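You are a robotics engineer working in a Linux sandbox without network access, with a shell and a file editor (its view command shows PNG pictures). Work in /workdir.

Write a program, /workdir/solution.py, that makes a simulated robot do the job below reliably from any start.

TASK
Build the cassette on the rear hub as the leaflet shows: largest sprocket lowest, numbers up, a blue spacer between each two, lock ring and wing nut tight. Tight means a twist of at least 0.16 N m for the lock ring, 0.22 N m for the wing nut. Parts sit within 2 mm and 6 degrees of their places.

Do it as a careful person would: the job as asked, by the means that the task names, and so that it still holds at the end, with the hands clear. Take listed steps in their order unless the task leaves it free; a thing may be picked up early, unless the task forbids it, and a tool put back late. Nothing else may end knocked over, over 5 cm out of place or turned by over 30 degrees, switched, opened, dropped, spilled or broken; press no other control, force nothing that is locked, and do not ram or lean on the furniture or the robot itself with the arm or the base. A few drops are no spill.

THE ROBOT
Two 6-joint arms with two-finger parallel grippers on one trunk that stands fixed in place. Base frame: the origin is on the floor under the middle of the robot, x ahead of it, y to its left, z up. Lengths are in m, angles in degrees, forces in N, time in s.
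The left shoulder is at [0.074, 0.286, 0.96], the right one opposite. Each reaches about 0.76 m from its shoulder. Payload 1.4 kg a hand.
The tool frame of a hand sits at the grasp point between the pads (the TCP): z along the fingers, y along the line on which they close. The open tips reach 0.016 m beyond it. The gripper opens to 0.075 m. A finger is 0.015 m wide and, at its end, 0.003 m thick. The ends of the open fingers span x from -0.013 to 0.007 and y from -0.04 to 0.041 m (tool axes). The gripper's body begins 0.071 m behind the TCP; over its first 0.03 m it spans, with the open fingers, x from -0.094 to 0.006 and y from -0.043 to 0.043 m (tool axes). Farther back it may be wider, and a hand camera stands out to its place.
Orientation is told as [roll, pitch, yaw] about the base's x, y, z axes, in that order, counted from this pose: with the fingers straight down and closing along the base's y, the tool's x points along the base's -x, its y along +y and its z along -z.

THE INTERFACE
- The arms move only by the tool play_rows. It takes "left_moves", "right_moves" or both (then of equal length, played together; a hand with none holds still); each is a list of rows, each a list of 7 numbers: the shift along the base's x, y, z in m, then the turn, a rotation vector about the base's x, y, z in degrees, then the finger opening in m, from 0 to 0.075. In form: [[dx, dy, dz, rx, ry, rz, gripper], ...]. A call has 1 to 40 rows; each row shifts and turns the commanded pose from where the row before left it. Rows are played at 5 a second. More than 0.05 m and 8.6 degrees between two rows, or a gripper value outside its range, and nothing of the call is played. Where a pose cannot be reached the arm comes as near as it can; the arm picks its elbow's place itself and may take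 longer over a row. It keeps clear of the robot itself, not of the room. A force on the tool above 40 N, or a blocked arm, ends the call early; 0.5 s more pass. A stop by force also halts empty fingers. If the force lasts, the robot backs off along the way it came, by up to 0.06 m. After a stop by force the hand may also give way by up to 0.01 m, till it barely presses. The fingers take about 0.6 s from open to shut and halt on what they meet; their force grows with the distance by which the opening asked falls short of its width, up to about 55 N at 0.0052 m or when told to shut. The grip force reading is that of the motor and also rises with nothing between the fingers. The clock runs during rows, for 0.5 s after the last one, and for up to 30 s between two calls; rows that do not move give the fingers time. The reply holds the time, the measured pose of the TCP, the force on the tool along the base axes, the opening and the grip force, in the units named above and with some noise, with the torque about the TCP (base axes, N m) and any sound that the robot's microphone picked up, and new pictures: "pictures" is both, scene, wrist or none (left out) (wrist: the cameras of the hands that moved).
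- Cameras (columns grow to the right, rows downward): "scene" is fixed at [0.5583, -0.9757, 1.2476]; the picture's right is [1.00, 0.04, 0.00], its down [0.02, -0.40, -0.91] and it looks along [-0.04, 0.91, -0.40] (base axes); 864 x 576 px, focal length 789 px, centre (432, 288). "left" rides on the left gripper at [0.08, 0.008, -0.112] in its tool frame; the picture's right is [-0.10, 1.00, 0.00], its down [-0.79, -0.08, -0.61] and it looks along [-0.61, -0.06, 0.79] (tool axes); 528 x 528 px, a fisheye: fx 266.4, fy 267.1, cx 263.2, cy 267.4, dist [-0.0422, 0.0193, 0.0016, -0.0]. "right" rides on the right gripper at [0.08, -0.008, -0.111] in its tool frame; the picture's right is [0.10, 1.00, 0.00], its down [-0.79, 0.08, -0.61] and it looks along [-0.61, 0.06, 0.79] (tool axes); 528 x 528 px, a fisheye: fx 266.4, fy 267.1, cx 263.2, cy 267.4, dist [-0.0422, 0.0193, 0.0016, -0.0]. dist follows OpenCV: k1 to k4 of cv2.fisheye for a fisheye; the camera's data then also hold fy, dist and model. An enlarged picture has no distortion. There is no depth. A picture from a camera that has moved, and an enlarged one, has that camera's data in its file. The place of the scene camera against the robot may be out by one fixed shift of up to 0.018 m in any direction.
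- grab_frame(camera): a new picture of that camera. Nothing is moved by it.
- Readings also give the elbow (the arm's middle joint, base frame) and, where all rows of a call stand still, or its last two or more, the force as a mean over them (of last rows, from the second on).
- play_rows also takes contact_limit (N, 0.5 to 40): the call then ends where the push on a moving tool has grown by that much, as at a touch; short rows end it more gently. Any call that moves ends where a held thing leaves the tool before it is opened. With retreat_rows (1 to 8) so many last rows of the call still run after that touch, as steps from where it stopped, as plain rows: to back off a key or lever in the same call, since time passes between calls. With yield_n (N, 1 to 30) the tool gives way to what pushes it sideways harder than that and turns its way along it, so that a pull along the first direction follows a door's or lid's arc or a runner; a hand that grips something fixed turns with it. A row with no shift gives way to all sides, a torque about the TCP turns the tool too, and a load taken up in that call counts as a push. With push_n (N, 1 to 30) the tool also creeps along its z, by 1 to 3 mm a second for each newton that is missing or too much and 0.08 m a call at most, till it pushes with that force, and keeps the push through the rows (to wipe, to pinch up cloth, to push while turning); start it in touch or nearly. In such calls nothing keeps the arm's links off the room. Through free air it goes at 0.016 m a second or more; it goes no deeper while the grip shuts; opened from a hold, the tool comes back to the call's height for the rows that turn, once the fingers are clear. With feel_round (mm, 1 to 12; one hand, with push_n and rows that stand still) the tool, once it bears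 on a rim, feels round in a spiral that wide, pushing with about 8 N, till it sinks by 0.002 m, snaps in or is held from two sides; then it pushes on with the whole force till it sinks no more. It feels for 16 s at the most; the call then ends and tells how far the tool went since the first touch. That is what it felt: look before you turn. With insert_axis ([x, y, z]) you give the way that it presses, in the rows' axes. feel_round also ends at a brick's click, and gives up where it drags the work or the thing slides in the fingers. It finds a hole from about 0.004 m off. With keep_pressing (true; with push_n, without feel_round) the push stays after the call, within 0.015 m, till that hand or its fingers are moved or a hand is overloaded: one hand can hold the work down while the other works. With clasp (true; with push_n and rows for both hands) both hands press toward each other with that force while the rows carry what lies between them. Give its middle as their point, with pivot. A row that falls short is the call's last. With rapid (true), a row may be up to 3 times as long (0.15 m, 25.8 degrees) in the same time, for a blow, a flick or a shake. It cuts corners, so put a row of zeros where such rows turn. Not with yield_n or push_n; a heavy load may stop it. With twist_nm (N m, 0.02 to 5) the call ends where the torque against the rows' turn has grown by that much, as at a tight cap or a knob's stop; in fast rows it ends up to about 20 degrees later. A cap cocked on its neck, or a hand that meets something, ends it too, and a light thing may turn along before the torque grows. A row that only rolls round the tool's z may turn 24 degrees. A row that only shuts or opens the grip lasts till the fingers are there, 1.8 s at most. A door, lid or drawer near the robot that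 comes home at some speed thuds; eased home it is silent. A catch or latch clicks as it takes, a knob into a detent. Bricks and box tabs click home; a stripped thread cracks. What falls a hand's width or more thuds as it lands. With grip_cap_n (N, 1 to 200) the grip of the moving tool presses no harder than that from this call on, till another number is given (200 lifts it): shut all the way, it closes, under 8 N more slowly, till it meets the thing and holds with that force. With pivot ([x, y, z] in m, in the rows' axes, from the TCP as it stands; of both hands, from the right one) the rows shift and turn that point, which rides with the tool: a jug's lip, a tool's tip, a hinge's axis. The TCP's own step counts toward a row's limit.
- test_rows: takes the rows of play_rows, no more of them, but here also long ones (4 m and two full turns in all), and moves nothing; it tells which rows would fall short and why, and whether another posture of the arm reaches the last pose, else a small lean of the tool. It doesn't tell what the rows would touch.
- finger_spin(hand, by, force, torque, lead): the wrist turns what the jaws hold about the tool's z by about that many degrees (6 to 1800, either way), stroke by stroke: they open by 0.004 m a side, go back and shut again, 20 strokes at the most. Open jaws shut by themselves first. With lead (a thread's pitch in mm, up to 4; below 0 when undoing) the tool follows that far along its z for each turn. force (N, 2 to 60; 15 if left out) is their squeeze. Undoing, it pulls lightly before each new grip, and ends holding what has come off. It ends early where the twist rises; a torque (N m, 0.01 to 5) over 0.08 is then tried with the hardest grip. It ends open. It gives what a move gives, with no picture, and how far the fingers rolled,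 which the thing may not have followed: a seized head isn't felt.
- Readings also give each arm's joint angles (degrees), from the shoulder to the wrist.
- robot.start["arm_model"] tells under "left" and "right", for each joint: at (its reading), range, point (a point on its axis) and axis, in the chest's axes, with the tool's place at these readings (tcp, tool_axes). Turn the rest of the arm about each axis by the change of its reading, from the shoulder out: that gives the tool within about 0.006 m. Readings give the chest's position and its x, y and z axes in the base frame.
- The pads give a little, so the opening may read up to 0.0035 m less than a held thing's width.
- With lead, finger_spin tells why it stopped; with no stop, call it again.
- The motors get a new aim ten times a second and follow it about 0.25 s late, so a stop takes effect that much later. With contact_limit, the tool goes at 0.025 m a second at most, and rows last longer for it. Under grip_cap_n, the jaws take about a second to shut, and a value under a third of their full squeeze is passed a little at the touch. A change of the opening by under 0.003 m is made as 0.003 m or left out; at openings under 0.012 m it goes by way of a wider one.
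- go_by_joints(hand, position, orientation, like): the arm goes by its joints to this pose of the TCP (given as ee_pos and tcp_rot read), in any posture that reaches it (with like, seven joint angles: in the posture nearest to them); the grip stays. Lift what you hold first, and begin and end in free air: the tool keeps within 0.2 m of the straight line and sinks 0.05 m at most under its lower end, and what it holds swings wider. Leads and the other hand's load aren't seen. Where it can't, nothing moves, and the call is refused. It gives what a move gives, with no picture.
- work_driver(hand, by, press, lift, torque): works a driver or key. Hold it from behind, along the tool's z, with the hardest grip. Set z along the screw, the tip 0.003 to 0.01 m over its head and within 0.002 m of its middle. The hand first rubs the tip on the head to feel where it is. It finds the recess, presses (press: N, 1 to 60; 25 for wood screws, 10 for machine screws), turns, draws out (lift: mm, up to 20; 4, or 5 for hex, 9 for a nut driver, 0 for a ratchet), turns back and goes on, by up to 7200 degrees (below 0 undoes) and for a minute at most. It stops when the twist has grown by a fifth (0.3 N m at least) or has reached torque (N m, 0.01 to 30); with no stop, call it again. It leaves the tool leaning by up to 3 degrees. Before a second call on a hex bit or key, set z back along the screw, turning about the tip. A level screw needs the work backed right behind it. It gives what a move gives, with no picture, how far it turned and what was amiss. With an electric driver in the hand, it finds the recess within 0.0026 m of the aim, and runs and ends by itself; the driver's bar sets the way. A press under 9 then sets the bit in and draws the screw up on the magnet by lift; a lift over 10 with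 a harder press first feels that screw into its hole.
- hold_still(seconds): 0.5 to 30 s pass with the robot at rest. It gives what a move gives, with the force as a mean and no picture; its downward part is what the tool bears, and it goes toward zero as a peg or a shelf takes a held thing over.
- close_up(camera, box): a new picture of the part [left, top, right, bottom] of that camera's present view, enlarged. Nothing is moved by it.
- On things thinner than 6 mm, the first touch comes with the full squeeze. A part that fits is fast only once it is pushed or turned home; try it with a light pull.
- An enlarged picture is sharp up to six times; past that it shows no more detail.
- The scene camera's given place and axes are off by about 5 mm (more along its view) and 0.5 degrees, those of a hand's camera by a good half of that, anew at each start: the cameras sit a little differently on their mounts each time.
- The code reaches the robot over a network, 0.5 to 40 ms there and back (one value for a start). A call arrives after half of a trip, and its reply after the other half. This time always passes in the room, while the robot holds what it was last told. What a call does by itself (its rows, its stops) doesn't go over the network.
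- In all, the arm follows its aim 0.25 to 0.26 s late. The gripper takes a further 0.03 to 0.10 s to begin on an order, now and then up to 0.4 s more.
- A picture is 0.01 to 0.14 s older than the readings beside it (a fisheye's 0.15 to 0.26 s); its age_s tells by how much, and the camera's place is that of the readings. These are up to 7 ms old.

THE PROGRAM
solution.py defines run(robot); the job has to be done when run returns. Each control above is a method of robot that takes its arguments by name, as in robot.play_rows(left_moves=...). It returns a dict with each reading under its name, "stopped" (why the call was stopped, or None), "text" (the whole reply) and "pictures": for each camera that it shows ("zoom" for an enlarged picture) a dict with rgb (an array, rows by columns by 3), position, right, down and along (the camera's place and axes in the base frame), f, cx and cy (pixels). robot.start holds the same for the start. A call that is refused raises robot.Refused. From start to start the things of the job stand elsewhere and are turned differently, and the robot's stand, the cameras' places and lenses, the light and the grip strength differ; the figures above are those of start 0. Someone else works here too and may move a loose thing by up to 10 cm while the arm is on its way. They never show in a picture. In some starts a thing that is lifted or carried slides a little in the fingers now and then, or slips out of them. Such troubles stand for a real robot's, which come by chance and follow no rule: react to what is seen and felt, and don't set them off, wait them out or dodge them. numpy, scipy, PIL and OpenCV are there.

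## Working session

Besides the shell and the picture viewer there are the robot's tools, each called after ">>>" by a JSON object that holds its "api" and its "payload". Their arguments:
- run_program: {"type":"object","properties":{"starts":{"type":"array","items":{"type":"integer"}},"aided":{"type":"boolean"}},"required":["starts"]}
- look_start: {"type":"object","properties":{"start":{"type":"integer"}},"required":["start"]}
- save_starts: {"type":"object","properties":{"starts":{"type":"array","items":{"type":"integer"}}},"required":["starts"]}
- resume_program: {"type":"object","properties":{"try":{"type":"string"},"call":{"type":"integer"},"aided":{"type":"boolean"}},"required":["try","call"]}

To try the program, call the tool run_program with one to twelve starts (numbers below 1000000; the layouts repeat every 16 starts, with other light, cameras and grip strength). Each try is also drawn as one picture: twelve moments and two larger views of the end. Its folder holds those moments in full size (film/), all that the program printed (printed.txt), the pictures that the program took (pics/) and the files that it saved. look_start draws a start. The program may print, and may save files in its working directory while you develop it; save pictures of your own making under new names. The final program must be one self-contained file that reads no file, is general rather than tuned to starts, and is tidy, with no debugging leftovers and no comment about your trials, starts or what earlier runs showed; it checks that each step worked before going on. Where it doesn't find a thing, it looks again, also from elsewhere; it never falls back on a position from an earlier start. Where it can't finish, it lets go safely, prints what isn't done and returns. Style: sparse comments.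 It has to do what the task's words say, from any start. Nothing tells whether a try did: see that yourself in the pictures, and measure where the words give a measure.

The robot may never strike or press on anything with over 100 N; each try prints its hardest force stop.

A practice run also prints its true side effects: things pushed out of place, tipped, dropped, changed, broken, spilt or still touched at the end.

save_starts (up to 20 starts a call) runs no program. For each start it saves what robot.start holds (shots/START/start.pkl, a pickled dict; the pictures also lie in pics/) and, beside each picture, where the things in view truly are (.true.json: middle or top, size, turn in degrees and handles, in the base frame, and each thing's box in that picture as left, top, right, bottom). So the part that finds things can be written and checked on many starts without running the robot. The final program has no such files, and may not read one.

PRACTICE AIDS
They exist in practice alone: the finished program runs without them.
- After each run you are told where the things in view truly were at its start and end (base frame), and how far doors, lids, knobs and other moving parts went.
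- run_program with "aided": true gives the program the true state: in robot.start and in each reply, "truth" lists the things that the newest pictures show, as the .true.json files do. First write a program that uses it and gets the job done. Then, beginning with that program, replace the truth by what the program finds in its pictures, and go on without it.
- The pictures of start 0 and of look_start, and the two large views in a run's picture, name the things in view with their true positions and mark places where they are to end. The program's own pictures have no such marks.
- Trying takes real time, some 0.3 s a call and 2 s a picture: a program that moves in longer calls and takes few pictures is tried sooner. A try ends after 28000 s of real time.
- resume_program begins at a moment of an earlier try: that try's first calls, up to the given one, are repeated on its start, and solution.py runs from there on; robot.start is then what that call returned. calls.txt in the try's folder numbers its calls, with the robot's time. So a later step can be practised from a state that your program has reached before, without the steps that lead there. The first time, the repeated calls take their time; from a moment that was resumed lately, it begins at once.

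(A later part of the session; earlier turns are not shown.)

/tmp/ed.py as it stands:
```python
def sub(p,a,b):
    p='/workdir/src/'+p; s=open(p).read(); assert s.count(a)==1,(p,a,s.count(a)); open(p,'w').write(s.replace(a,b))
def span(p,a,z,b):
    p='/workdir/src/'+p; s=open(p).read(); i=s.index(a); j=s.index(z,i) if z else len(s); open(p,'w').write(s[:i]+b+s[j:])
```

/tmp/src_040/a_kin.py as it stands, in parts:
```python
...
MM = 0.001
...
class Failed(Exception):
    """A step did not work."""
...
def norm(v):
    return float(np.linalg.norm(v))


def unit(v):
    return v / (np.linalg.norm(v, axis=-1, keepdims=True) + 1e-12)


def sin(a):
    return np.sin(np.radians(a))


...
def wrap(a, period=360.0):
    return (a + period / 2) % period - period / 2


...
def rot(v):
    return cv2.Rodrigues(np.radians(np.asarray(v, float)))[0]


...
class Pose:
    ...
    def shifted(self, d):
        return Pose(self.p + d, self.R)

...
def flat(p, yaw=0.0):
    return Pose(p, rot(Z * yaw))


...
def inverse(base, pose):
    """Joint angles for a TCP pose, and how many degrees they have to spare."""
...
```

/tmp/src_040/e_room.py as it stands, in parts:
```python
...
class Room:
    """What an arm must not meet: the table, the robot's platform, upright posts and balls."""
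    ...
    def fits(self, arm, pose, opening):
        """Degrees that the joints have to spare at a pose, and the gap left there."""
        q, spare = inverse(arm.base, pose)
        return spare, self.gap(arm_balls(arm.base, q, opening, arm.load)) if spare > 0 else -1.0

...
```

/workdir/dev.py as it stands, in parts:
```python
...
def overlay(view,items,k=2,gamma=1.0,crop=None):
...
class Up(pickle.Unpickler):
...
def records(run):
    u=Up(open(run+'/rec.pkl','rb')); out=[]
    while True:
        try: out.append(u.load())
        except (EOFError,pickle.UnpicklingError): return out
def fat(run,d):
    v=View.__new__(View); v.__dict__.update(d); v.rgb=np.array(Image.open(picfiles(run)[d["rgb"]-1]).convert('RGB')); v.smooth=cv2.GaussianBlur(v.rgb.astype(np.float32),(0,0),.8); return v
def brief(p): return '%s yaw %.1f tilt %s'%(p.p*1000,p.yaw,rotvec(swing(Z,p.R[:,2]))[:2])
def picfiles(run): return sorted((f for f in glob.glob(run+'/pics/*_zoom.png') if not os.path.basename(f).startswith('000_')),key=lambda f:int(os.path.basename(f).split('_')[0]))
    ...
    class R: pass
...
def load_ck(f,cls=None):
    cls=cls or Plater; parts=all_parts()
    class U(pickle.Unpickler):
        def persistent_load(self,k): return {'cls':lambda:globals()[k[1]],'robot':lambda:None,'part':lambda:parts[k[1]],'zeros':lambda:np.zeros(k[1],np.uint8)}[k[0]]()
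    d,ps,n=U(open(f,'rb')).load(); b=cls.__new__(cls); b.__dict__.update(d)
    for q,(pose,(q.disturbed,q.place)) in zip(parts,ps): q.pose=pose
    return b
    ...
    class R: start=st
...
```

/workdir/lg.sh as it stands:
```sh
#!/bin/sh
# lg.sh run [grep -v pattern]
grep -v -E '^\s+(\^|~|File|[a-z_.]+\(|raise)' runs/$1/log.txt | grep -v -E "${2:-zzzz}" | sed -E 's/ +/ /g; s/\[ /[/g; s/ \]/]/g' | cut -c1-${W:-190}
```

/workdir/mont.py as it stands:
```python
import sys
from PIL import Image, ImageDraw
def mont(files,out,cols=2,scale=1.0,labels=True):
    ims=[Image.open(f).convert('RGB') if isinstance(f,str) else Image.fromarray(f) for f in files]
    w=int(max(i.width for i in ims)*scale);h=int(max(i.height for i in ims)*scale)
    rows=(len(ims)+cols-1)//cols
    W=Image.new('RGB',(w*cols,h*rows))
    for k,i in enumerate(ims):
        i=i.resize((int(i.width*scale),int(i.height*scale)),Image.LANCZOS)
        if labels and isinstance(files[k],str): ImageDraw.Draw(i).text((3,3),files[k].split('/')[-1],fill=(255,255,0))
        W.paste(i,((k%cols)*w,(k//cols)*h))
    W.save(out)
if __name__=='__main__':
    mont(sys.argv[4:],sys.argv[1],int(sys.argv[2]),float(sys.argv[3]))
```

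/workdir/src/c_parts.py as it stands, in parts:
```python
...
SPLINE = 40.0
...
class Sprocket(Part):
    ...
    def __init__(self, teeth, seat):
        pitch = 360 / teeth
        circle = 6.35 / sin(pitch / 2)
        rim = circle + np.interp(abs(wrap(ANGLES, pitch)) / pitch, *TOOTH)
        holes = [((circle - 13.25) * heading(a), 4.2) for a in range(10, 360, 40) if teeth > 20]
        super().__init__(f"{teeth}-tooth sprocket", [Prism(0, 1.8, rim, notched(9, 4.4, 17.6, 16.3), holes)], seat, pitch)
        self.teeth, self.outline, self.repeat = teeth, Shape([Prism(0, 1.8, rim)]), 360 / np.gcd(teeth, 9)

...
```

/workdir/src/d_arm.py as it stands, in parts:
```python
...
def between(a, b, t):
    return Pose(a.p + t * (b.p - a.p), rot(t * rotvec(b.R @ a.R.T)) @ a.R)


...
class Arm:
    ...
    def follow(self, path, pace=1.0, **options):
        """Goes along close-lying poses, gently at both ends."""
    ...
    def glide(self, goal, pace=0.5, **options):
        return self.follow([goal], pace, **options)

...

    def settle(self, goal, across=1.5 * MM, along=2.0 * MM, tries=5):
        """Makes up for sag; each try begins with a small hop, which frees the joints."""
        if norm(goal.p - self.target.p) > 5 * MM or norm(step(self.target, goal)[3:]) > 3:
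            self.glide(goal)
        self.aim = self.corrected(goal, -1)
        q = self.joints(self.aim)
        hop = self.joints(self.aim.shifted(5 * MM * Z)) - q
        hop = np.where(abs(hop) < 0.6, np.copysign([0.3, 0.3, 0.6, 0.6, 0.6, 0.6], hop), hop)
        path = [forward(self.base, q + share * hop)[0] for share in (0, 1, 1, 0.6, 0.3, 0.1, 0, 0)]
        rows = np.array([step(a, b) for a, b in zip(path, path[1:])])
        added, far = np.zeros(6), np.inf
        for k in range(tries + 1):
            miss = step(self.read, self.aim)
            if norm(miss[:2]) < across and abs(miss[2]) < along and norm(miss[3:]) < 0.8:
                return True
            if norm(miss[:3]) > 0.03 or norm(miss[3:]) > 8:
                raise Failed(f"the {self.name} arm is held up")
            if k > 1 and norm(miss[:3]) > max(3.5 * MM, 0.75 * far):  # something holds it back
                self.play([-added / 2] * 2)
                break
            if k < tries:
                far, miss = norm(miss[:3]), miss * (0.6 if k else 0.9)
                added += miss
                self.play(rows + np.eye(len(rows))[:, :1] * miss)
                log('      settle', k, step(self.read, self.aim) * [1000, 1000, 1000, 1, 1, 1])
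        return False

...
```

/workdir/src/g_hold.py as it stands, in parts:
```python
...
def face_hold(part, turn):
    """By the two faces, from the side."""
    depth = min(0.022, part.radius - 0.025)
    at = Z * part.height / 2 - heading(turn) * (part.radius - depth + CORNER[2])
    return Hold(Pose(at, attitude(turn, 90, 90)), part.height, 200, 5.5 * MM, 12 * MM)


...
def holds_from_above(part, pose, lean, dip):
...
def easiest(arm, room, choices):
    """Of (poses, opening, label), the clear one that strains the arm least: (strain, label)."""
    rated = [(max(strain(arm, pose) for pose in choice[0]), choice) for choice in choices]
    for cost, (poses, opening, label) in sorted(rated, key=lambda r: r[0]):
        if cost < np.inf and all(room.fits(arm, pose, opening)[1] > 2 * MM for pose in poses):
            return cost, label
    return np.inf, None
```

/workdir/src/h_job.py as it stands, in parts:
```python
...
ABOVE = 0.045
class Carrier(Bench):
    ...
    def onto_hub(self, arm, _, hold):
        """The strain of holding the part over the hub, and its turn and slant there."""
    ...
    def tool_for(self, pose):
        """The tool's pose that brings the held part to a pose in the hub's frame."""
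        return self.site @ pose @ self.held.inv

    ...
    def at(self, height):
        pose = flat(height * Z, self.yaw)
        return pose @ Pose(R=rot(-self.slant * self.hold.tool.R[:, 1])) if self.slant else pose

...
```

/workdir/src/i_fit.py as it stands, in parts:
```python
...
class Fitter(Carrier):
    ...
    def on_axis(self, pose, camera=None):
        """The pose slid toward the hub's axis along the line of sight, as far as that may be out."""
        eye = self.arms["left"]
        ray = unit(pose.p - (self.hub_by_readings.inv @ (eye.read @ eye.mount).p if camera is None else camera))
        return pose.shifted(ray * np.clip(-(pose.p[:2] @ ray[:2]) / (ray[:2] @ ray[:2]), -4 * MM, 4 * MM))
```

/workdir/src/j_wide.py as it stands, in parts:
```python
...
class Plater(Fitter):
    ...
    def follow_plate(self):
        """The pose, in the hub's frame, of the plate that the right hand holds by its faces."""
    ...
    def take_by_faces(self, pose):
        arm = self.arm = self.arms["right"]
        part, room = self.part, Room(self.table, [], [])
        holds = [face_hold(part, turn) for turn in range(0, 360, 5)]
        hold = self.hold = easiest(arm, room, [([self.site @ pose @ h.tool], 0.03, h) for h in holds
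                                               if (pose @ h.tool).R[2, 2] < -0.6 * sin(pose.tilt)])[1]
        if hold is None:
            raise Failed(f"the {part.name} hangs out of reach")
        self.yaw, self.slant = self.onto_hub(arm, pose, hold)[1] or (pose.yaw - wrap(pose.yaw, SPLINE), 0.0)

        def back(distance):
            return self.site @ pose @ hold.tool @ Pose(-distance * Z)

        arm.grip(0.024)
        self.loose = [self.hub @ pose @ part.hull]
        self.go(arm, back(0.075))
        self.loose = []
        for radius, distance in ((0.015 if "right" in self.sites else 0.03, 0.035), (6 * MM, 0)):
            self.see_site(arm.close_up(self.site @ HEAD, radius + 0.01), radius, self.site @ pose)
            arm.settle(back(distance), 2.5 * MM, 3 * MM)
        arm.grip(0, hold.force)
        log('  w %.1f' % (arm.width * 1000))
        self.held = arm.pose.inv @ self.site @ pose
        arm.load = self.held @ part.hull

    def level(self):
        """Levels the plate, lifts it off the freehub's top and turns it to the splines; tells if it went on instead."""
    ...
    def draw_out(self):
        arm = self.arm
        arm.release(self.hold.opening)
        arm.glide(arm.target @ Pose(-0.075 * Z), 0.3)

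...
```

```bash
cd /workdir && for s in 338 341 344 345; do echo "#### $s"; python3 sm.py 045_start$s | sed -E 's/\([-0-9. t]+\) //g; s/-tooth sprocket/T/; s/ yaw [0-9.]+//; s/ lean / /; s/SEAT p[0-9]+//g; s/eye\?0\.[0-9]+ //g' | cut -c1-330 | grep -E 'MISS|TROUBLE|held|site|ring|sleeve|washer|nut|RESULT|NOT|Err|Fail'; done
```

```text
#### 338
p73 166s 32T left 28  | site?p83 0.42 <p89 TROUBLE the 32-tooth sprocket is caught on the freehub> <p97 TROUBLE the 32-tooth sprocket is caught on the freehub> 
p171 786s 21T left 32  | MISS 
p250 1311s spacer left 24  | MISS 
p267 1424s lock ring left 16  | held p274 0.76 t8 site?p275 0.43 site?p276 0.44 site?p277 0.42 <p278 STROKES left 10 190.0> z5.5 site?p280 0.44 z5.5 189/190 z5.0 190/190 z4.4 189/190 z3.9 189/190 z3.3 189/190 z2.7 189/190 z2.1 190/190 z1.6 113/190! site?p288 0.43 z1.7 14/100! site?p289 0.44 z1.7 2/100! 
p289 1688s sleeve left 24  | MISS 
p298 1748s washer left 16  | 
p306 1795s wing nut left 32  | MISS <p315 STROKES left 10 190.0> z24.9 z24.9 <p317 TROUBLE the left arm is held up> <p319 STROKES left 10 190.0> z24.6 z24.8 187/187 z24.2 180/181 z23.7 182/182 z23.2 181/181 z22.7 181/181 z22.2 181/181 z21.9 180/181 z21.4 181/182 z20.9 181/182 z20.3 181/182 z19.8 180/181 z19.4 183/183 z18.9 32/18
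#### 341
p76 157s 32T left 28  | site?p86 0.40 site?p87 0.43 <p92 TROUBLE the 32-tooth sprocket is caught on the freehub> <p100 TROUBLE the 32-tooth sprocket is caught on the freehub> 
p126 440s 28T left 28  | <p141 TROUBLE the 28-tooth sprocket is caught on the freehub> 
p257 1275s 14T left 16  | held p262 0.89 t8 
p283 1413s 12T left 16  | site?p289 0.44 site?p290 0.40 
p291 1464s 12T left 16  | held p295 0.17 t12 <p295 TROUBLE the 12-tooth sprocket is not in the fingers> 
p296 1497s 12T left 16  | site?p304 0.43 MISS site?p306 0.43 MISS site?p308 0.44 MISS MISS MISS site?p314 0.44 MISS MISS MISS site?p319 0.44 MISS 
p321 1662s lock ring left 16  | site?p329 0.43 <p331 STROKES left 10 190.0> z5.3 z5.3 190/190 site?p334 0.42 z4.8 190/190 site?p335 0.42 z4.3 190/190 site?p336 0.43 z3.8 190/190 site?p337 0.44 z3.3 189/190 site?p338 0.43 z2.7 190/190 z2.2 190/190 z1.6 144/190! z1.4 13/100! z1.4 14/100! 
p342 1927s sleeve right 68  | 
p350 1987s washer left 16  | site?p355 0.39 site?p356 0.35 <p358 TROUBLE no arm can bring the wing nut to the hub> <p358 TROUBLE no arm can bring the wing nut to the hub> <p358 TROUBLE no arm can bring the wing nut to the hub> <p358 TROUBLE no arm can bring the wing nut to the hub> <p358 TROUBLE no arm can bring the wing nut to 
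<run_path>.Failed: no arm can bring the wing nut to the hub <p358 RESULT 19>
#### 344
p76 151s 32T left 28  | site?p85 0.43 
p130 501s 24T left 28  | MISS 
p184 863s 18T right 48  | MISS MISS MISS 
p247 1275s 12T right 48  | <p252 STOPPED play_rows stopped in row 10 (right hand): the held thing left the tool; the comman> <p252 TROUBLE stopped in row 10 (right hand): the held thing left the tool; the commanded pose i> <p257 NOT ON HUB> 
p309 1371s 12T right 48  | <p314 TROUBLE something keeps the fingers from the 12-tooth sprocket> 
p315 1414s 12T right 44  | <p320 TROUBLE something keeps the fingers from the 12-tooth sprocket> 
p321 1450s 12T right 44  | <p326 TROUBLE something keeps the fingers from the 12-tooth sprocket> 
p327 1486s 12T right 44  | <p334 STOPPED play_rows stopped in row 2 (right hand): the held thing left the tool; the command> <p334 TROUBLE stopped in row 2 (right hand): the held thing left the tool; the commanded pose is> 
p346 1590s 12T left 16  | MISS MISS 
p357 1660s lock ring left 16  | <p368 STROKES left 10 190.0> z5.8 z5.8 190/190 z5.2 190/190 z4.7 189/190 z4.1 190/190 z3.6 189/190 z3.0 190/190 z2.5 190/190 z1.9 109/190! z1.5 8/100! z1.4 0/100! 
p379 1927s sleeve left 24  | site?p386 0.41 
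p387 1982s washer left 16  | MISS 
p396 2034s wing nut right 76  | <p398 TROUBLE the right arm is held up> 
p398 2050s wing nut right 88  | MISS <p405 STOPPED play_rows stopped in row 15 (right hand): the held thing left the tool; the comman> <p405 TROUBLE stopped in row 15 (right hand): the held thing left the tool; the commanded pose i> <p407 STROKES left 10 190.0> z25.8 z25.0 134/134 z25.2 179/180 z24.8 183/184 z24.0 181/181 z23.5 
#### 345
p78 163s 32T left 28  | site?p88 0.43 MISS 
p107 355s 28T left 28  | MISS 
p226 1151s spacer right 48  | held p233 0.85 t8 
p244 1281s spacer right 48  | held p252 0.89 t8 MISS MISS MISS MISS MISS MISS MISS MISS MISS MISS <p270 TROUBLE the spacer does not go on> 
p272 1502s 12T right 44  | MISS 
p283 1578s lock ring left 28  | <p294 STROKES left 10 170.0> z5.5 z5.5 169/170 z5.1 170/170 z4.6 170/170 z4.1 170/170 z3.6 169/170 z3.1 169/170 z2.6 170/170 z2.1 170/170 z1.6 86/170! z1.4 26/80! z1.4 0/80! 
p306 1874s sleeve left 44  | MISS 
p316 1943s washer left 24  | MISS 
p325 1999s wing nut right 40  | MISS <p334 STROKES left 15 140.0> z25.1 z25.0 136/136 z24.4 90/91 z23.9 90/91 z23.7 90/91 z23.6 89/90 z23.4 92/92 z23.1 89/89 z22.8 92/92 z22.6 90/90 z22.2 91/92 z22.1 90/90 z21.8 91/92 z21.5 90/91 z21.3 90/91 z21.1 89/90 z20.8 92/93 z20.6 89/90 z20.3 91/92 z20.2 90/91 z19.8 91/91 z19.7 90/90 z19.
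```

```bash
cd /workdir && ls -l --time-style=+%H:%M runs/045_start3{36,38,45}/log.txt; W=150 ./lg.sh 045_start336 ' site ' | sed -n '/^.p97 /,/TROUBLE/p' | sed -E 's/ hub \[[^]]*\]//'; W=150 ./lg.sh 045_start344 ' site ' | sed -n '/32-tooth sprocket left/,/==== spacer/p' | sed -n '/ w 1/,/SEAT/p'| sed -E 's/ hub \[[^]]*\]//' | head -20; sed -n '/def level/,/def draw_out/p' old/src_040/j_wide.py; grep -n -A3 "def face_hold" old/src_040/g_hold.py | head -8
```

```text
-rw-r--r-- 1 agent agent 18423 13:53 runs/045_start336/log.txt
-rw-r--r-- 1 agent agent 61150 15:24 runs/045_start338/log.txt
-rw-r--r-- 1 agent agent 69596 16:03 runs/045_start345/log.txt
[p97 264.4s] eye 0.90 0.45 [-4.09 6.35 -3.73] yaw -41.6 tilt [-33.6 -17.68] [-1.3 -1. 0.6]
[p98 267.4s] eye 0.91 0.63 [-3.6 4.72 -2.56] yaw -41.6 tilt [-22.9 -12.28] [0.9 0.6 -0.4]
[p99 270.4s] eye 0.90 0.69 [-3.28 3.87 -1.18] yaw -41.8 tilt [-12.48 -6.71] [1.4 1.2 0.4]
[p100 274.4s] eye 0.90 0.69 [-3.08 3.13 0.05] yaw -41.7 tilt [-4.02 -2.61] [-0.8 -0.2 0.8]
[p100 276.0s] settle 0 [-1.72 -1.87 7.04 2.63 -3.91 0.06]
[p100 276.8s] settle 1 [-1.12 -2.47 6.54 2.47 -4. -0.24]
[p101 278.4s] eye 0.90 0.69 [-4.74 4.87 -0.9] yaw -41.5 tilt [-7.7 -4.52] [0.5 0.1 -0.1]
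[p101 278.4s] TROUBLE the 32-tooth sprocket is caught on the freehub
[p86 213.3s] w 1.5
[p87 214.0s] eye 0.91 0.41 [-6.44 1.06 -3.63] yaw -38.5 tilt [-10.45 -34.09] [-2.1 -1.7 0.1]
[p88 217.1s] eye 0.91 0.63 [-6.25 0.77 -2.38] yaw -38.8 tilt [-7.31 -23.4] [0.8 1. -0.3]
[p89 220.2s] eye 0.89 0.68 [-5.2 0.88 -0.96] yaw -38.8 tilt [-3.97 -12.43] [-0.1 2.1 -0.5]
[p90 224.0s] eye 0.89 0.70 [-3.4 -0.03 0.11] yaw -38.5 tilt [-1.06 -1.6] [-0.4 -0.3 0.4]
[p90 226.6s] settle 0 [0.54 0.12 8.83 1.11 -1.67 -0.13]
[p90 228.5s] settle 1 [-0.56 -0.18 5.73 0.9 -0.98 0.08]
[p90 230.5s] settle 2 [0.24 -0.38 1.13 0.45 -0.74 -0.41]
[p91 231.2s] eye 0.89 0.75 [-3.42 0.19 9.66] yaw -38.1 tilt [-0.87 -0.52] [-0.3 -0.5 -0.3]
[p91 236.6s] settle 0 [1.24 0.72 -0.23 -0.03 -0.99 -0.11]
[p91 238.6s] settle 1 [1.04 -0.18 -0.23 -0.02 -0.29 -0.21]
[p92 240.0s] eye 0.90 0.72 [0.28 0.57 13.19] yaw 0.3 tilt [-0.73 0.55] [-1.9 -0.7 -0.4]
[p92 243.6s] settle 0 [2.43 -1.52 0.15 0.44 -0.19 0.02]
[p92 245.5s] settle 1 [-0.67 -1.42 -3.25 -0.05 0.51 0.21]
[p93 252.1s] eye 0.90 0.70 [-0.97 -1.21 -12.98] yaw -0.4 tilt [-0.76 -0.7] [-1.1 -0.1 -1.]
[p94 254.8s] eye 0.93 0.66 [-1.11 -0.94 -22.38] yaw -0.2 tilt [0.15 0.1] [-0.9 -0.5 0.7]
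[p95 260.6s] eye 0.87 0.67 [-0.86 -1.06 -35.47] yaw 0.7 tilt [-0.34 0.1] [2.1 1.5 -1.8]
[p95 260.6s] SEAT 32-tooth sprocket [0.05 -0.05 -0.82] yaw 0.7 tilt [-0.34 0.1]
    def level(self):
        """Lifts the plate off the freehub's top, levels it and turns it to the splines."""
        pose = self.follow_plate()
        clear = flat(3 * MM * unit(pose.R[:, 2] * [1, 1, 0]) + 0.012 * Z, pose.yaw)
        for start, end in ((pose, clear), (clear, self.at(0.011))):
            self.arm.follow([self.tool_for(between(start, end, t)) for t in np.linspace(0, 1, 8)], 0.6)
            self.arm.settle(self.arm.target, 3 * MM, 3 * MM)

    def draw_out(self):
51:def face_hold(part, turn):
52-    """By the two faces, from the side."""
53-    depth = min(0.022, part.radius - 0.025)
54-    at = Z * part.height / 2 - heading(turn) * (part.radius - depth + CORNER[2])
```

```bash
cd /workdir && for s in 336 337 338 341 342 343 344 345; do echo $s $(ls -l --time-style=+%H:%M runs/045_start$s/ck*p0* runs/045_start$s/log.txt | awk '{print $6}'); done; grep -n -E " 27[0-9]\.[0-9]" runs/045_start336/calls.txt | cut -c1-260 | head -12; ls runs/045_start336; sed -n '/^LOW/,/^def forward/p;/^def bent/,/^$/p' src/a_kin.py
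```

```text
336 13:40 13:53
337 13:39 13:53
338 13:39 15:24
341 13:39 15:22
342 13:39 13:50
343 13:39 13:52
344 13:39 15:31
345 13:39 16:03
269:269 270.4 s play_rows
270:270 270.5 s close_up
271:271 272.9 s play_rows
272:272 273.6 s play_rows
273:273 274.4 s play_rows
274:274 274.4 s close_up
275:275 276.0 s play_rows
276:276 276.8 s play_rows
277:277 277.7 s play_rows
278:278 278.4 s play_rows
279:279 278.4 s close_up
calls.txt
ck_196_p1.pkl
ck_93_p0.pkl
film
film.png
log.txt
pics
printed.txt
rec.pkl
solution.py
LOW = np.array([-140.0, -88, 14, -88, -80, -118])
HIGH = np.array([140.0, 118, 175, 88, 80, 118])
STIFFNESS = np.array([80.0, 80, 80, 30, 12, 12])


def forward(base, q):
def bent(base, pose, force, at):
    """Where to send the TCP so that, held at this pose, it exerts this force at a point."""
    q, at = inverse(base, pose)[0], pose.inv @ at
    levers = np.array([forward(base, q + d)[0] @ at - forward(base, q - d)[0] @ at for d in np.eye(6)]) / np.radians(2)
    return forward(base, q + np.degrees(levers @ force / STIFFNESS))[0]
```

```bash
cd /workdir && grep -n -A14 "^def load_ck\|^def synthetic\|^def pics" dev.py | cut -c1-220 | head -60; cat > /tmp/f.py <<'E'
from dev import *
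for s,ck,tilt,yaw in ((336,'ck_196_p1',[-33.6,-17.7],-41.6),(337,None,[-16.9,-34.1],-39.8),(342,None,[30.6,-19.7],80.4),(343,None,[-12.7,-35.6],-39.7),(344,None,[-10.4,-34.1],-38.5)):
    b=load_ck(glob.glob('runs/045_start%d/ck*_p1.pkl'%s)[0]); arm=b.arms['right']; part=b.parts[1]; b.part=part; b.arm=arm; b.yaw=yaw
    pose=Pose([0,0,-.004],rot(np.r_[tilt,0])@rot(Z*yaw)); holds=[face_hold(part,t) for t in range(0,360,5)]
    h=easiest(arm,Room(b.table,[],[]),[([b.hub@pose@h.tool],.03,h) for h in holds if (pose@h.tool).R[2,2]<-.6*sin(pose.tilt)])[1]
    for n,p in (('hang',pose),('level',flat(.012*Z,yaw)),('final',flat(.011*Z,b.onto_hub(arm,pose,h)[1][0]))):
        q,sp=inverse(arm.base,b.hub@p@h.tool); print(s,n,'%.0f'%p.yaw,np.round(q),'%.1f'%sp)
E
python3 - < /tmp/f.py
```

```text
101:def pics(run,ks,S=500,g=.6,cols=3,flip=True):
102-    F=picfiles(run); ims=[]
103-    for k in ks:
104-        im=(255*(np.array(Image.open(F[k-1 if k>0 else k]).convert('RGB'))/255.)**g).astype(np.uint8)
105-        im=cv2.resize((im[::-1,::-1] if flip else im).copy(),(S,S),interpolation=cv2.INTER_AREA); cv2.putText(im,'p%d'%k,(4,16),0,.55,(255,255,0),2); ims.append(im)
106-    mont(ims,'/tmp/m.png',min(cols,len(ims)),1)
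107-def pairs(run,ks,where='seated'):
108-    R=[r for r in records(run) if r['tag']=='locate' and r['where'].startswith(where)]; out=[]
109-    for k in ks:
110-        a=[r for r in R if r['views'][0]['rgb']==k]; hub=[r for r in a if len(r['shape'].solids)>len(r['shape'].bodies)][-1]; own=[r for r in a if len(r['shape'].solids)==len(r['shape'].bodies)][-1]
111-        out.append((rehome(fat(run,own['views'][0]),hub['pose']),hub['pose'].inv@own['pose'],[(hub['shape'],Pose())]))
112-    rays=[unit(p.p-v.pose.p) for v,p,_ in out]; I=[np.eye(3)-np.outer(r,r) for r in rays]; t=np.linalg.solve(sum(I),sum(i@o[1].p for i,o in zip(I,out)))
113-    print('tri',t*1e3,'scale',[round(norm(t-v.pose.p)/norm(q.p-v.pose.p),3) for v,q,_ in out],'miss %.2f'%(norm(I[0]@(out[0][1].p-t))*1e3))
114-    return out,Pose(t,out[0][1].R)
115:def load_ck(f,cls=None):
116-    cls=cls or Plater; parts=all_parts()
117-    class U(pickle.Unpickler):
118-        def persistent_load(self,k): return {'cls':lambda:globals()[k[1]],'robot':lambda:None,'part':lambda:parts[k[1]],'zeros':lambda:np.zeros(k[1],np.uint8)}[k[0]]()
119-    d,ps,n=U(open(f,'rb')).load(); b=cls.__new__(cls); b.__dict__.update(d)
120-    for q,(pose,(q.disturbed,q.place)) in zip(parts,ps): q.pose=pose
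121-    return b
122:def synthetic(i,rng=None,cls=None,noise=.008):
123-    """a Builder with true poses (small parts from a survey state of the same or any layout, via the right board)"""
124-    st=pickle.load(open(f'/workdir/shots/{i}/start.pkl','rb'))
125-    class R: start=st
126-    b=(cls or Builder)(R); T=truth(i); j=lambda: rng.normal(size=3)*[noise,noise,noise/3] if rng else 0
127-    hub=[t for t in T if 'hub' in t['name']][0]; b.hub=flat(np.array([*hub['centre'][:2],.89])+j(),hub['yaw'])
128-    words={32:'thirty-two',28:'twenty-eight',24:'twenty-four',21:'twenty-one',18:'eighteen',16:'sixteen',14:'fourteen'}
129-    sp=[t for t in T if t['name']=='spacer']; d=j()
130-    for p in b.parts[:15]:
131-        c=[t for t in T if (words.get(getattr(p,'teeth',0),'guard') in t['name'])] if p.name!='spacer' else sp[-1:]
132-        if p.name=='spacer': sp=sp[:-1]
133-        if c: p.pose=flat(np.array([*c[0]['centre'][:2],c[0]['foot_top_z'][0]])+d+(b.hub.p[2]-.89)*Z,c[0]['yaw'])
134-    ref=offline('/workdir/runs/017_start4',Builder); A=np.array([ref.parts[k].pose.p for k in (7,9,11,13)]); B=np.array([b.parts[k].pose.p for k in (7,9,11,13)])
135-    yaw=azimuth(B[1]-B[0])-azimuth(A[1]-A[0]); M=flat(B.mean(0),yaw)@Pose(-A.mean(0))
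136-    for k in range(15,20): q=M@ref.parts[k].pose; b.parts[k].pose=flat(q.p,q.yaw)
336 hang -42 [ 27.  22. 114.  -8.   1.  89.] 28.8
336 level -42 [ 26.  45. 135. -90.   2.  90.] -1.9
336 final 0 [  9.  55. 104. -69.  61.  89.] 19.1
337 hang -40 [ 31.  26. 108. -10.   2.  71.] 37.3
337 level -40 [ 27.  47. 126. -84.  13.  90.] 4.2
337 final 0 [ 13.  61.  90. -60.  66.  89.] 14.3
342 hang 80 [37. 45. 79.  3.  1. 88.] 22.5
342 level 80 [ 36.  56. 103. -69.   2.  90.] 19.2
342 final 80 [ 37.  56. 103. -69.   2.  90.] 19.0
343 hang -40 [ 49.  20. 117. -10.   2.  77.] 41.0
343 level -40 [ 45.  45. 136. -91.   9.  90.] -3.0
343 final 0 [ 30.  55. 104. -69.  64.  89.] 15.7
344 hang -38 [ 45.  26. 112. -14.   3.  73.] 38.9
344 level -38 [ 41.  47. 128. -84.  11.  90.] 3.7
344 final 0 [ 27.  59.  94. -63.  63.  90.] 16.5
```

```bash
cd /workdir && cat > /tmp/e.py <<'E'
exec(open('/workdir/ed.py').read())
span('j_wide.py','    def level(','    def draw_out(','''    def level(self):
        """Levels the plate, turns it to the splines and lifts it off the freehub's top; tells if it went on instead."""
        arm = self.arm
        first = found = self.follow_plate()
        clear = self.at(0.012).shifted(-3 * MM * unit((self.at(0) @ self.hold.tool).R[:, 2] * [1, 1, 0]))
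        stages = int(max(first.tilt / 14, abs((clear.inv @ first).yaw) / 25)) + 1
        for stage in range(stages + 1):
            if found.p[2] < -2.3 * MM and found.tilt < 14 and norm(self.on_axis(found).p[:2]) < 1.5 * MM:
                self.yaw = found.yaw - wrap(found.yaw, SPLINE) * bool(self.part.period)
                arm.glide(self.tool_for(self.at(found.p[2])), 0.3)
                return True
            if stage < stages:
                arm.follow([self.tool_for(between(first, clear, (stage + t) / stages)) for t in (0.5, 1)], 0.6)
                found = self.follow_plate()
        arm.settle(self.tool_for(clear), 4 * MM, 3 * MM, patience=4)
        if self.follow_plate().p[2] < 2 * MM:
            raise Failed(f"the {self.part.name} is caught on the freehub")
        return False

''')
sub('d_arm.py','along=2.0 * MM, tries=5):','along=2.0 * MM, tries=5, patience=2):')
sub('d_arm.py','if k > 1 and norm(miss[:3])','if k >= patience and norm(miss[:3])')
sub('j_wide.py','''        hold = self.hold = easiest(arm, room, [([self.site @ pose @ h.tool], 0.03, h) for h in holds
                                               if (pose @ h.tool).R[2, 2] < -0.6 * sin(pose.tilt)])[1]
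        if hold is None:
            raise Failed(f"the {part.name} hangs out of reach")
''','''        for share in (0.6, -0.3):
            hold = easiest(arm, room, [([self.site @ pose @ h.tool], 0.03, h) for h in holds
                                       if (pose @ h.tool).R[2, 2] < 0.08 - share * sin(pose.tilt)])[1]
            if hold:
                break
        else:
            raise Failed(f"the {part.name} hangs out of reach")
        self.hold = hold
''')
E
python3 /tmp/e.py; c() { W=${W:-120} ./lg.sh $1 "${4:-settle| site }" | sed -n "/$2/,/$3/p" | sed -E 's/ hub \[[^]]*\]//; s/\[p([0-9]+) [0-9.]+s\]/\1/; s/yaw //; s/tilt //'; }; declare -f c > c.sh; for s in 338 344 345; do echo "## $s"; python3 sm.py 045_start$s 'wing nut' | tail -1 | rev | cut -c1-260 | rev; done; c 045_start343 zzz zzz; W=140 ./lg.sh 045_start343 'settle| site |eye 0.[0-4]' | tail -12 | cut -c1-130
```

```text
## 338
## 344
## 345
[p133 497.4s] MISS 8
[p134 513.7s] eye 0.67 0.71 [-0.8 -1.41 0.65] yaw -39.8 tilt [1.38 0.84] hub [0.88 0.66 -0.] [-2.1 -0.1 0.9]
[p134 513.7s] MISS 9
[p134 516.5s] TROUBLE the 32-tooth sprocket does not go on
[p135 519.8s] FOOT 0.68 [0.68 0.1 -0.] yaw 0.4 tilt [0.01 0.01]
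[p138 521.6s] eye 0.88 0.43 [-0.28 -4.29 -3.08] yaw -53.1 tilt [34.75 -1.72] hub [0.08 -0.11 0.] [1.5 1. -1.]
[p138 521.6s] SEAT 32-tooth sprocket [1.84 -2.1 30.32] yaw -53.1 tilt [34.75 -1.72]
[p138 521.6s] TROUBLE the 32-tooth sprocket hangs out of reach
[p138 521.6s] Traceback (most recent call last):
AttributeError: 'NoneType' object has no attribute 'opening'

[p138 521.6s] RESULT 1bash: rev: command not found
bash: rev: command not found
bash: rev: command not found
bash: rev: command not found
bash: rev: command not found
bash: rev: command not found
```

View /workdir/runs/045_start344/film.png

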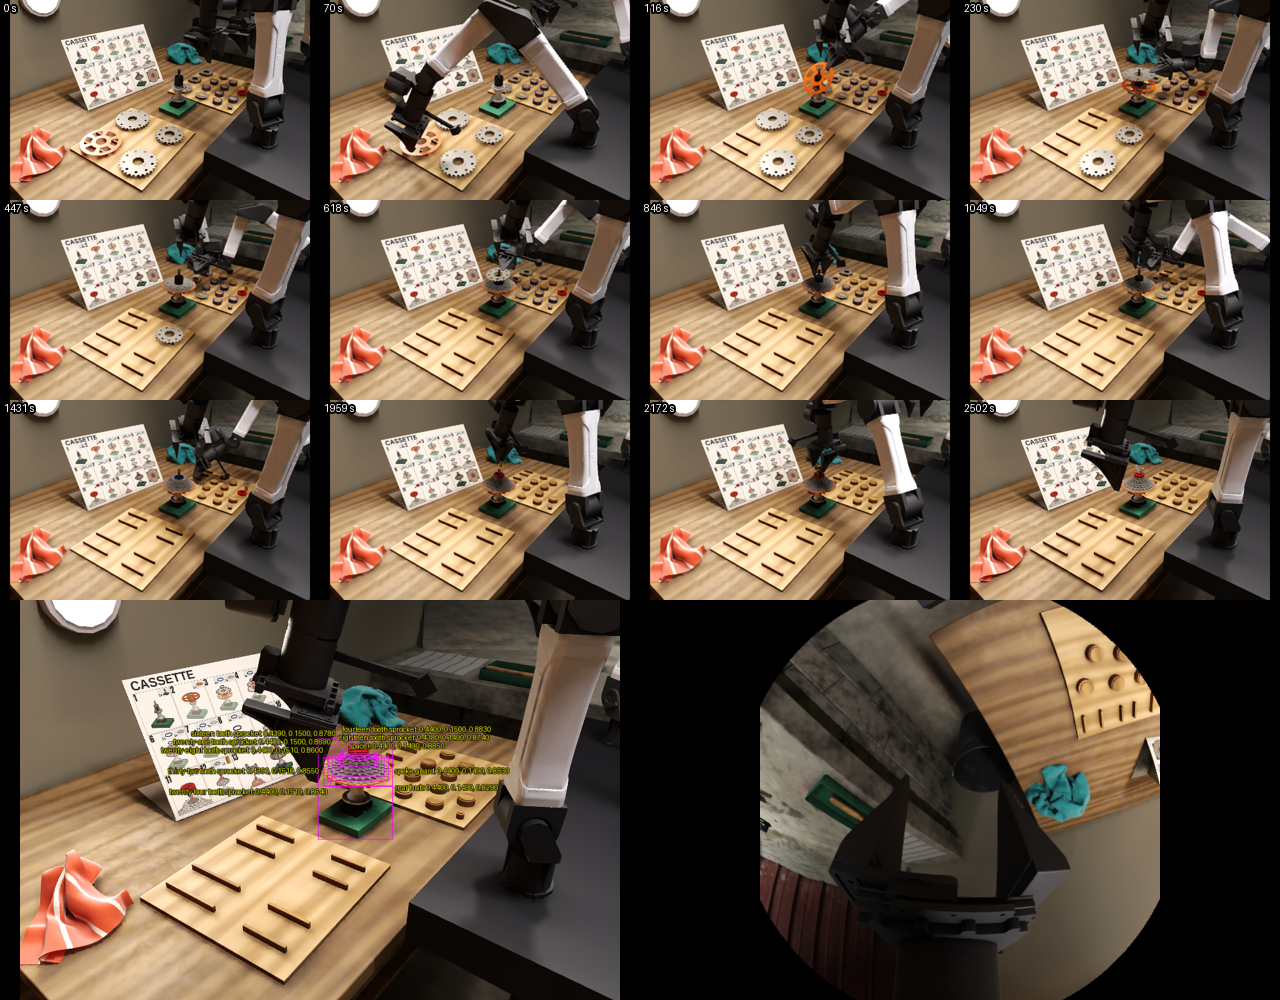

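```bash
cd /workdir && . ./c.sh; for s in 338 344 345; do echo "## $s"; grep -E "twist|thread|RESULT|TROUBLE" runs/045_start$s/log.txt | tail -7 | sed -E 's/stopped in row [0-9]+ \([a-z ]+\): //; s/; the commanded pose is now the measured one//; s/ +/ /g' | cut -c1-170; done; echo; c 045_start343 '^.p11[0-9] ' 'does not go' 'site |settle|MISS' | cut -c1-90 | sed 's/eye //' | tail -19
```

```text
## 338
[p333 2186.3s] thread 0.72 [-0.01 -0.04 18.94] yaw 178.7 tilt [-0.45 -0.13]
[p333 2194.7s] twist 32 of 181 the torque grew by the amount asked [-1.5 0.6 0.8] [-0.06 -0.12 -0.11] w 17.0
[p334 2201.5s] thread 0.73 [ 0.09 -0.06 18.75] yaw 167.2 tilt [0.18 0.24]
[p334 2215.8s] twist 8 of 74 the torque grew by the amount asked [0.4 0.6 0.1] [-0.23 0.02 -0.05] w 48.0
[p335 2220.5s] thread 0.80 [-0.05 0.02 18.78] yaw 163.2 tilt [0.26 0.09]
[p335 2230.9s] twist 3 of 86 the torque grew by the amount asked [1.9 0.7 0.6] [-0.09 0.02 -0.05] w 48.0
[p335 2233.2s] RESULT 20
## 344
[p421 2436.8s] thread 0.75 [-0.09 -0.17 19.21] yaw -22.6 tilt [-0.61 -1.98]
[p421 2454.4s] twist 98 of 183 the torque grew by the amount asked [-4.3 1.7 -2. ] [-0.16 0.05 -0.15] w 17.1
[p422 2457.2s] thread 0.80 [-0.13 0.1 18.55] yaw -103.7 tilt [-0.68 -1.28]
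[p422 2471.0s] twist 20 of 86 the torque grew by the amount asked [-0.6 0.7 -0.2] [-0.23 -0.01 0.03] w 16.7
[p423 2475.0s] thread 0.78 [-0.25 0.19 18.71] yaw -103.3 tilt [-0.16 -0.7 ]
[p423 2492.0s] twist 23 of 84 the torque grew by the amount asked [ 1.7 -0.5 1.3] [-0.21 -0.1 0.06] w 16.7
[p423 2494.4s] RESULT 20
## 345
[p359 2475.2s] thread 0.73 [-0.53 0.07 18.75] yaw -94.3 tilt [-0.21 -1.32]
[p359 2483.7s] twist 69 of 92 the torque grew by the amount asked [ 3.8 -1.6 2.5] [ 0.06 0.08 -0.1 ] w 16.9
[p360 2490.2s] thread 0.79 [-0.62 -0.13 19.02] yaw -140.2 tilt [ 0.29 -0.82]
[p360 2500.6s] twist 8 of 112 the torque grew by the amount asked [-4.9 4.1 0.5] [-0.16 -0.09 -0.07] w 47.9
[p361 2507.2s] thread 0.75 [-0.08 0.15 18.05] yaw -148.3 tilt [-0.52 -0.77]
[p361 2523.1s] twist 26 of 37 the torque grew by the amount asked [ 4.3 -0.8 2.1] [-0.01 -0.04 0.02] w 16.9
[p361 2525.5s] RESULT 20

117 w 1.5
118 0.67 0.47 [-5.18 -6.94 -2.79] -37.3 [29.54 -23.35] [0.1 -1.1 -0.5]
119 0.69 0.66 [-7.84 -8.42 -1.77] -37.8 [19.56 -16.59] [-0.4 -0.2 0.1]
120 0.61 0.70 [-4.98 -5.3 0.33] -37.9 [9.46 -8.76] [-0.7 -0.3 -0.6]
121 0.66 0.69 [-3.48 -3.58 0.87] -37.8 [-0.94 -1.3] [-1.9 0.2 0.5]
122 0.65 0.79 [-1.66 -4.41 10.71] -36.8 [-0.51 -0.04] [-2.5 -0.1 0.5]
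123 0.66 0.80 [0.9 0.5 11.58] -40.2 [-0.23 -0.07] [-1. 0.3 -0.3]
124 0.66 0.72 [-1.81 -1.05 0.69] -39.6 [1.19 0.46] [-1.7 0.3 2.]
125 0.66 0.74 [2. 4.92 0.6] -40.4 [0.94 0.52] [-0.3 -0.9 1.4]
126 0.68 0.70 [-1.89 -2.07 0.6] -40.4 [1.02 0.7] [-2. -0.5 1.3]
127 0.67 0.76 [0.39 -0.66 0.58] -40.2 [0.87 0.65] [-1. -0.6 2.]
128 0.66 0.71 [0.4 -0.78 0.34] -40.0 [0.35 0.26] [0. 0.8 0.6]
129 0.66 0.73 [-2. -1.17 0.62] -39.9 [0.7 -0.2] [-2.3 -0.5 1.6]
130 0.66 0.75 [0.04 1.47 0.62] -40.1 [0.86 0.41] [-1. -0.5 1.4]
131 0.68 0.70 [-1.42 -2.05 0.33] -40.0 [0.95 0.16] [-0.4 0.1 2.1]
132 0.66 0.77 [1.11 3.52 0.65] -40.6 [0.72 0.35] [-1. -0.5 2.2]
133 0.67 0.74 [-2.43 -1.41 0.76] -40.2 [0.92 0.26] [-2.2 -0.6 0.9]
134 0.67 0.71 [-0.8 -1.41 0.65] -39.8 [1.38 0.84] [-2.1 -0.1 0.9]
134 TROUBLE the 32-tooth sprocket does not go on
```

```bash
cd /workdir && cat > /tmp/f.py <<'E'
from dev import *
for s in (341,344):
    b=load_ck(glob.glob('runs/045_start%d/ck*_p19.pkl'%s)[0],Builder); part=b.part=b.parts[19]; b.tried=[]
    print(s,brief(part.pose),part.pose.tilt,'axis',part.pose.R[:,2],'wing',part.pose.R[:,0],'table',b.table,[c*1e3 for c in b.clearings])
    print(np.round(np.array(b.stands)[[norm(st[:2]-part.pose.p[:2])<.09 for st in b.stands]]*1e3))
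    for lean in (64,76,88,-64,-76,-88):
        for arm in b.arms.values():
            room=b.room(arm,part,alone=True); room.table=(part.pose@part.hull)[:,2].min()-3*MM
            o=[]
            for h in holds_from_above(part,part.pose,lean,0):
                t=part.pose@h.tool; sp,g=room.fits(arm,t,h.opening)
                if sp>0: o.append('spare %.0f/%.0f gap %.0f onto %s z %s'%(sp,inverse(arm.base,t.shifted(ABOVE*Z))[1],g*1e3,b.onto_hub(arm,0,h)[1],t.R[:,2]))
            if o: print(lean,arm.name,o)
E
python3 - < /tmp/f.py; . ./c.sh; c 045_start344 'wing nut right 76\|wing nut right lean 76' 'STROKES' ' site |eye 0.[0-4]' | cut -c1-100
```

```text
341 [ 310.25 -237.68  745.29] yaw -167.1 tilt [-87.   -23.28] 90.06591361703194 axis [-0.26  0.97 -0.  ] wing [-0.97 -0.26 -0.04] table 0.739595978617451 [array([ 287.95, -107.83,  763.64]), array([ 224.57, -222.16,  748.32])]
[[ 350. -192.   21.    0.  771.]]
64 right ['spare 46/46 gap -10 onto (np.int64(230), 0) z [ 0.11 -0.42 -0.9 ]']
76 right ['spare 43/44 gap -9 onto (np.int64(230), 0) z [ 0.06 -0.23 -0.97]']
88 right ['spare 39/41 gap -8 onto (np.int64(230), 0) z [ 0.01 -0.03 -1.  ]']
-64 left ['spare 9/8 gap -12 onto (np.int64(230), 0) z [ 0.11 -0.42 -0.9 ]']
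-64 right ['spare 16/16 gap -12 onto None z [ 0.11 -0.42 -0.9 ]']
-76 right ['spare 25/25 gap -10 onto None z [ 0.06 -0.23 -0.97]']
-88 right ['spare 33/33 gap -8 onto None z [ 0.01 -0.03 -1.  ]']
344 [ 300.39 -238.58  757.6 ] yaw -131.9 tilt [-63.35 -67.72] 92.73382650761187 axis [-0.73  0.68 -0.05] wing [-0.68 -0.73  0.02] table 0.7387736914624651 [array([ 271.18, -125.52,  761.34]), array([ 271.65, -178.22,  766.75])]
[[ 345. -199.   21.    0.  768.]]
64 right ['spare 25/26 gap -10 onto (np.int64(230), 0) z [ 0.35 -0.33 -0.88]']
76 right ['spare 22/22 gap 3 onto (np.int64(230), 0) z [ 0.21 -0.2  -0.96]']
88 right ['spare 13/13 gap 3 onto (np.int64(230), 0) z [ 0.06 -0.06 -1.  ]']
-64 left ['spare 11/10 gap -2 onto (np.int64(230), 0) z [ 0.35 -0.33 -0.88]']
-64 right ['spare 25/29 gap -2 onto None z [ 0.35 -0.33 -0.88]']
-76 right ['spare 29/33 gap 3 onto None z [ 0.21 -0.2  -0.96]']
-88 right ['spare 35/39 gap 1 onto None z [ 0.06 -0.06 -1.  ]']
396 ===== wing nut right lean 76 230 slant 0
398 close 0.72 [0.18 0.59 0.08] 0.7 [0.39 0.02]
398 TROUBLE the right arm is held up
398 ===== wing nut right lean 88 240 slant 0
400 close 0.72 [-0.49 0.58 0.64] 1.1 [-0.15 0.1]
400 settle 0 [-0.28 -1.4 -0.99 -0.3 -0.09 0.15]
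400 settle 1 [-0.38 -0. 0.01 -0.02 0.06 -0.04]
401 close 0.69 [0.68 -0.11 -0.46] -0.2 [-0.11 -0.11]
401 sank False [-0.11 0.53 0.18 -0.89 -0.27 0.16]
401 w 46.7 of 49.3
402 held 0.69 [-0.34 -1.13 0.63] -0.1 [-0.85 -0.83] w 46.7 corner [-2.08 -7.15 11.4]
403 held 0.82 [-0.19 -0.41 0.25] 0.9 [0.44 0.21] w 46.7 corner [-2.04 -6.62 11.2]
403 at [4.94 -0.8 39.66] -117.9 [-0.14 -1.66] [-2.1 -2.4 0.1]
404 held 0.82 [0.05 0.03 -0.05] -0.1 [-0.09 -0.16] w 46.7 corner [-2.05 -6.67 11.25]
404 at [4.01 -0.49 35.15] -119.7 [-0.29 -0.77] [-0.2 -2.4 0.1]
404 settle 0 [1.4 -0.78 -1.18 -0.19 0.16 -0.24]
404 settle 1 [-0.2 -0.78 2.02 -0.15 -0.06 -0.05]
405 held 0.76 [-0.05 -0.27 0.12] 0.3 [0.06 -0.11] w 46.4 corner [-2.01 -6.38 11.14]
405 at [-3.21 -0.79 28.97] -119.5 [1.02 1.42] [-1.1 0.1 2.]
405 MISS 0
405 STOPPED play_rows stopped in row 15 (right hand): the held thing left the tool; the commanded po
405 TROUBLE stopped in row 15 (right hand): the held thing left the tool; the commanded pose is now 
406 FOOT 0.85 [1.24 -0.04 -0.] 0.7 [-0.03 -0.01]
407 eye 0.75 0.47 [0.88 1.45 23.75] -72.3 [0.01 1.16] [0.9 -0.7 -2.]
407 SEAT wing nut [-0.23 0.2 5.89] -72.3 [0.01 1.16]
407 STROKES left 10 190.0
```

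```bash
cd /workdir && . ./c.sh; c 045_start338 'p315 .*STROKES' 'twist' 'zzz' | cut -c1-110; cat > /tmp/f.py <<'E'
from dev import *
run='runs/045_start341'; R=[r for r in records(run) if r['tag']=='locate' and len(r['shape'].bodies)==3 and r['where'].startswith('find<scan') and r['score']>.5]
ims=[]
for r in R[-1:]:
    v=fat(run,r['views'][0]); print(r['views'][0]['rgb'],r['score'],brief(r['pose']),v.pose.p); ims.append(cv2.resize(overlay(v,[(r['shape'],r['pose'])],1,.6),(450,450)))
for run,k in (('runs/045_start344',397),('runs/045_start344',398)):
    ims.append(cv2.resize((255*(np.array(Image.open(picfiles(run)[k-1]).convert('RGB'))/255.)**.6).astype(np.uint8),(450,450)))
mont(ims,'/tmp/m.png',3,1)
E
python3 - < /tmp/f.py
```

```text
315 STROKES left 10 190.0
316 site 0.60 [0.26 -3.11 0.83] -0.5 [0.1 -0.34]
316 thread 0.72 [0.06 0.14 24.94] 170.0 [-1.43 0.3]
317 site 0.59 [-0.37 0.33 0.22] 0.1 [-0.25 -0.24]
317 thread 0.76 [0.07 0.13 24.9] 170.0 [-1.04 0.37]
317 TROUBLE the left arm is held up
318 FOOT 0.82 [1.36 0.65 -0.] 0.1 [-0. 0.]
319 eye 0.85 0.58 [0.76 1.34 23.95] 170.1 [0.1 0.21] [0.2 -0.4 -1.9]
319 SEAT wing nut [-0.06 0.04 5.97] 170.1 [0.1 0.21]
319 STROKES left 10 190.0
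320 site 0.59 [0.56 -0.35 0.06] -0.3 [0.63 -0.17]
320 thread 0.71 [0.09 0.33 24.59] 170.1 [-1.87 0.3]
321 site 0.58 [0.12 0.49 0.1] -0.1 [-0.08 -0.12]
321 thread 0.74 [0.14 0.39 24.78] 170.3 [-1.32 0.57]
321 settle 0 [0.59 -1.84 -4.67 -0.01 0.47 0.67]
321 settle 1 [-0.51 -0.24 -0.67 0.24 0.22 0.33]
321 twist 187 of 187 None [3.7 -0.9 1.9] [-0.09 0.07 0.1] w 18.0
39 0.6782385937479319 [ 302.94 -219.06  739.53] yaw -167.9 tilt [-84.14 -22.43] [ 0.21 -0.16  1.11]
```

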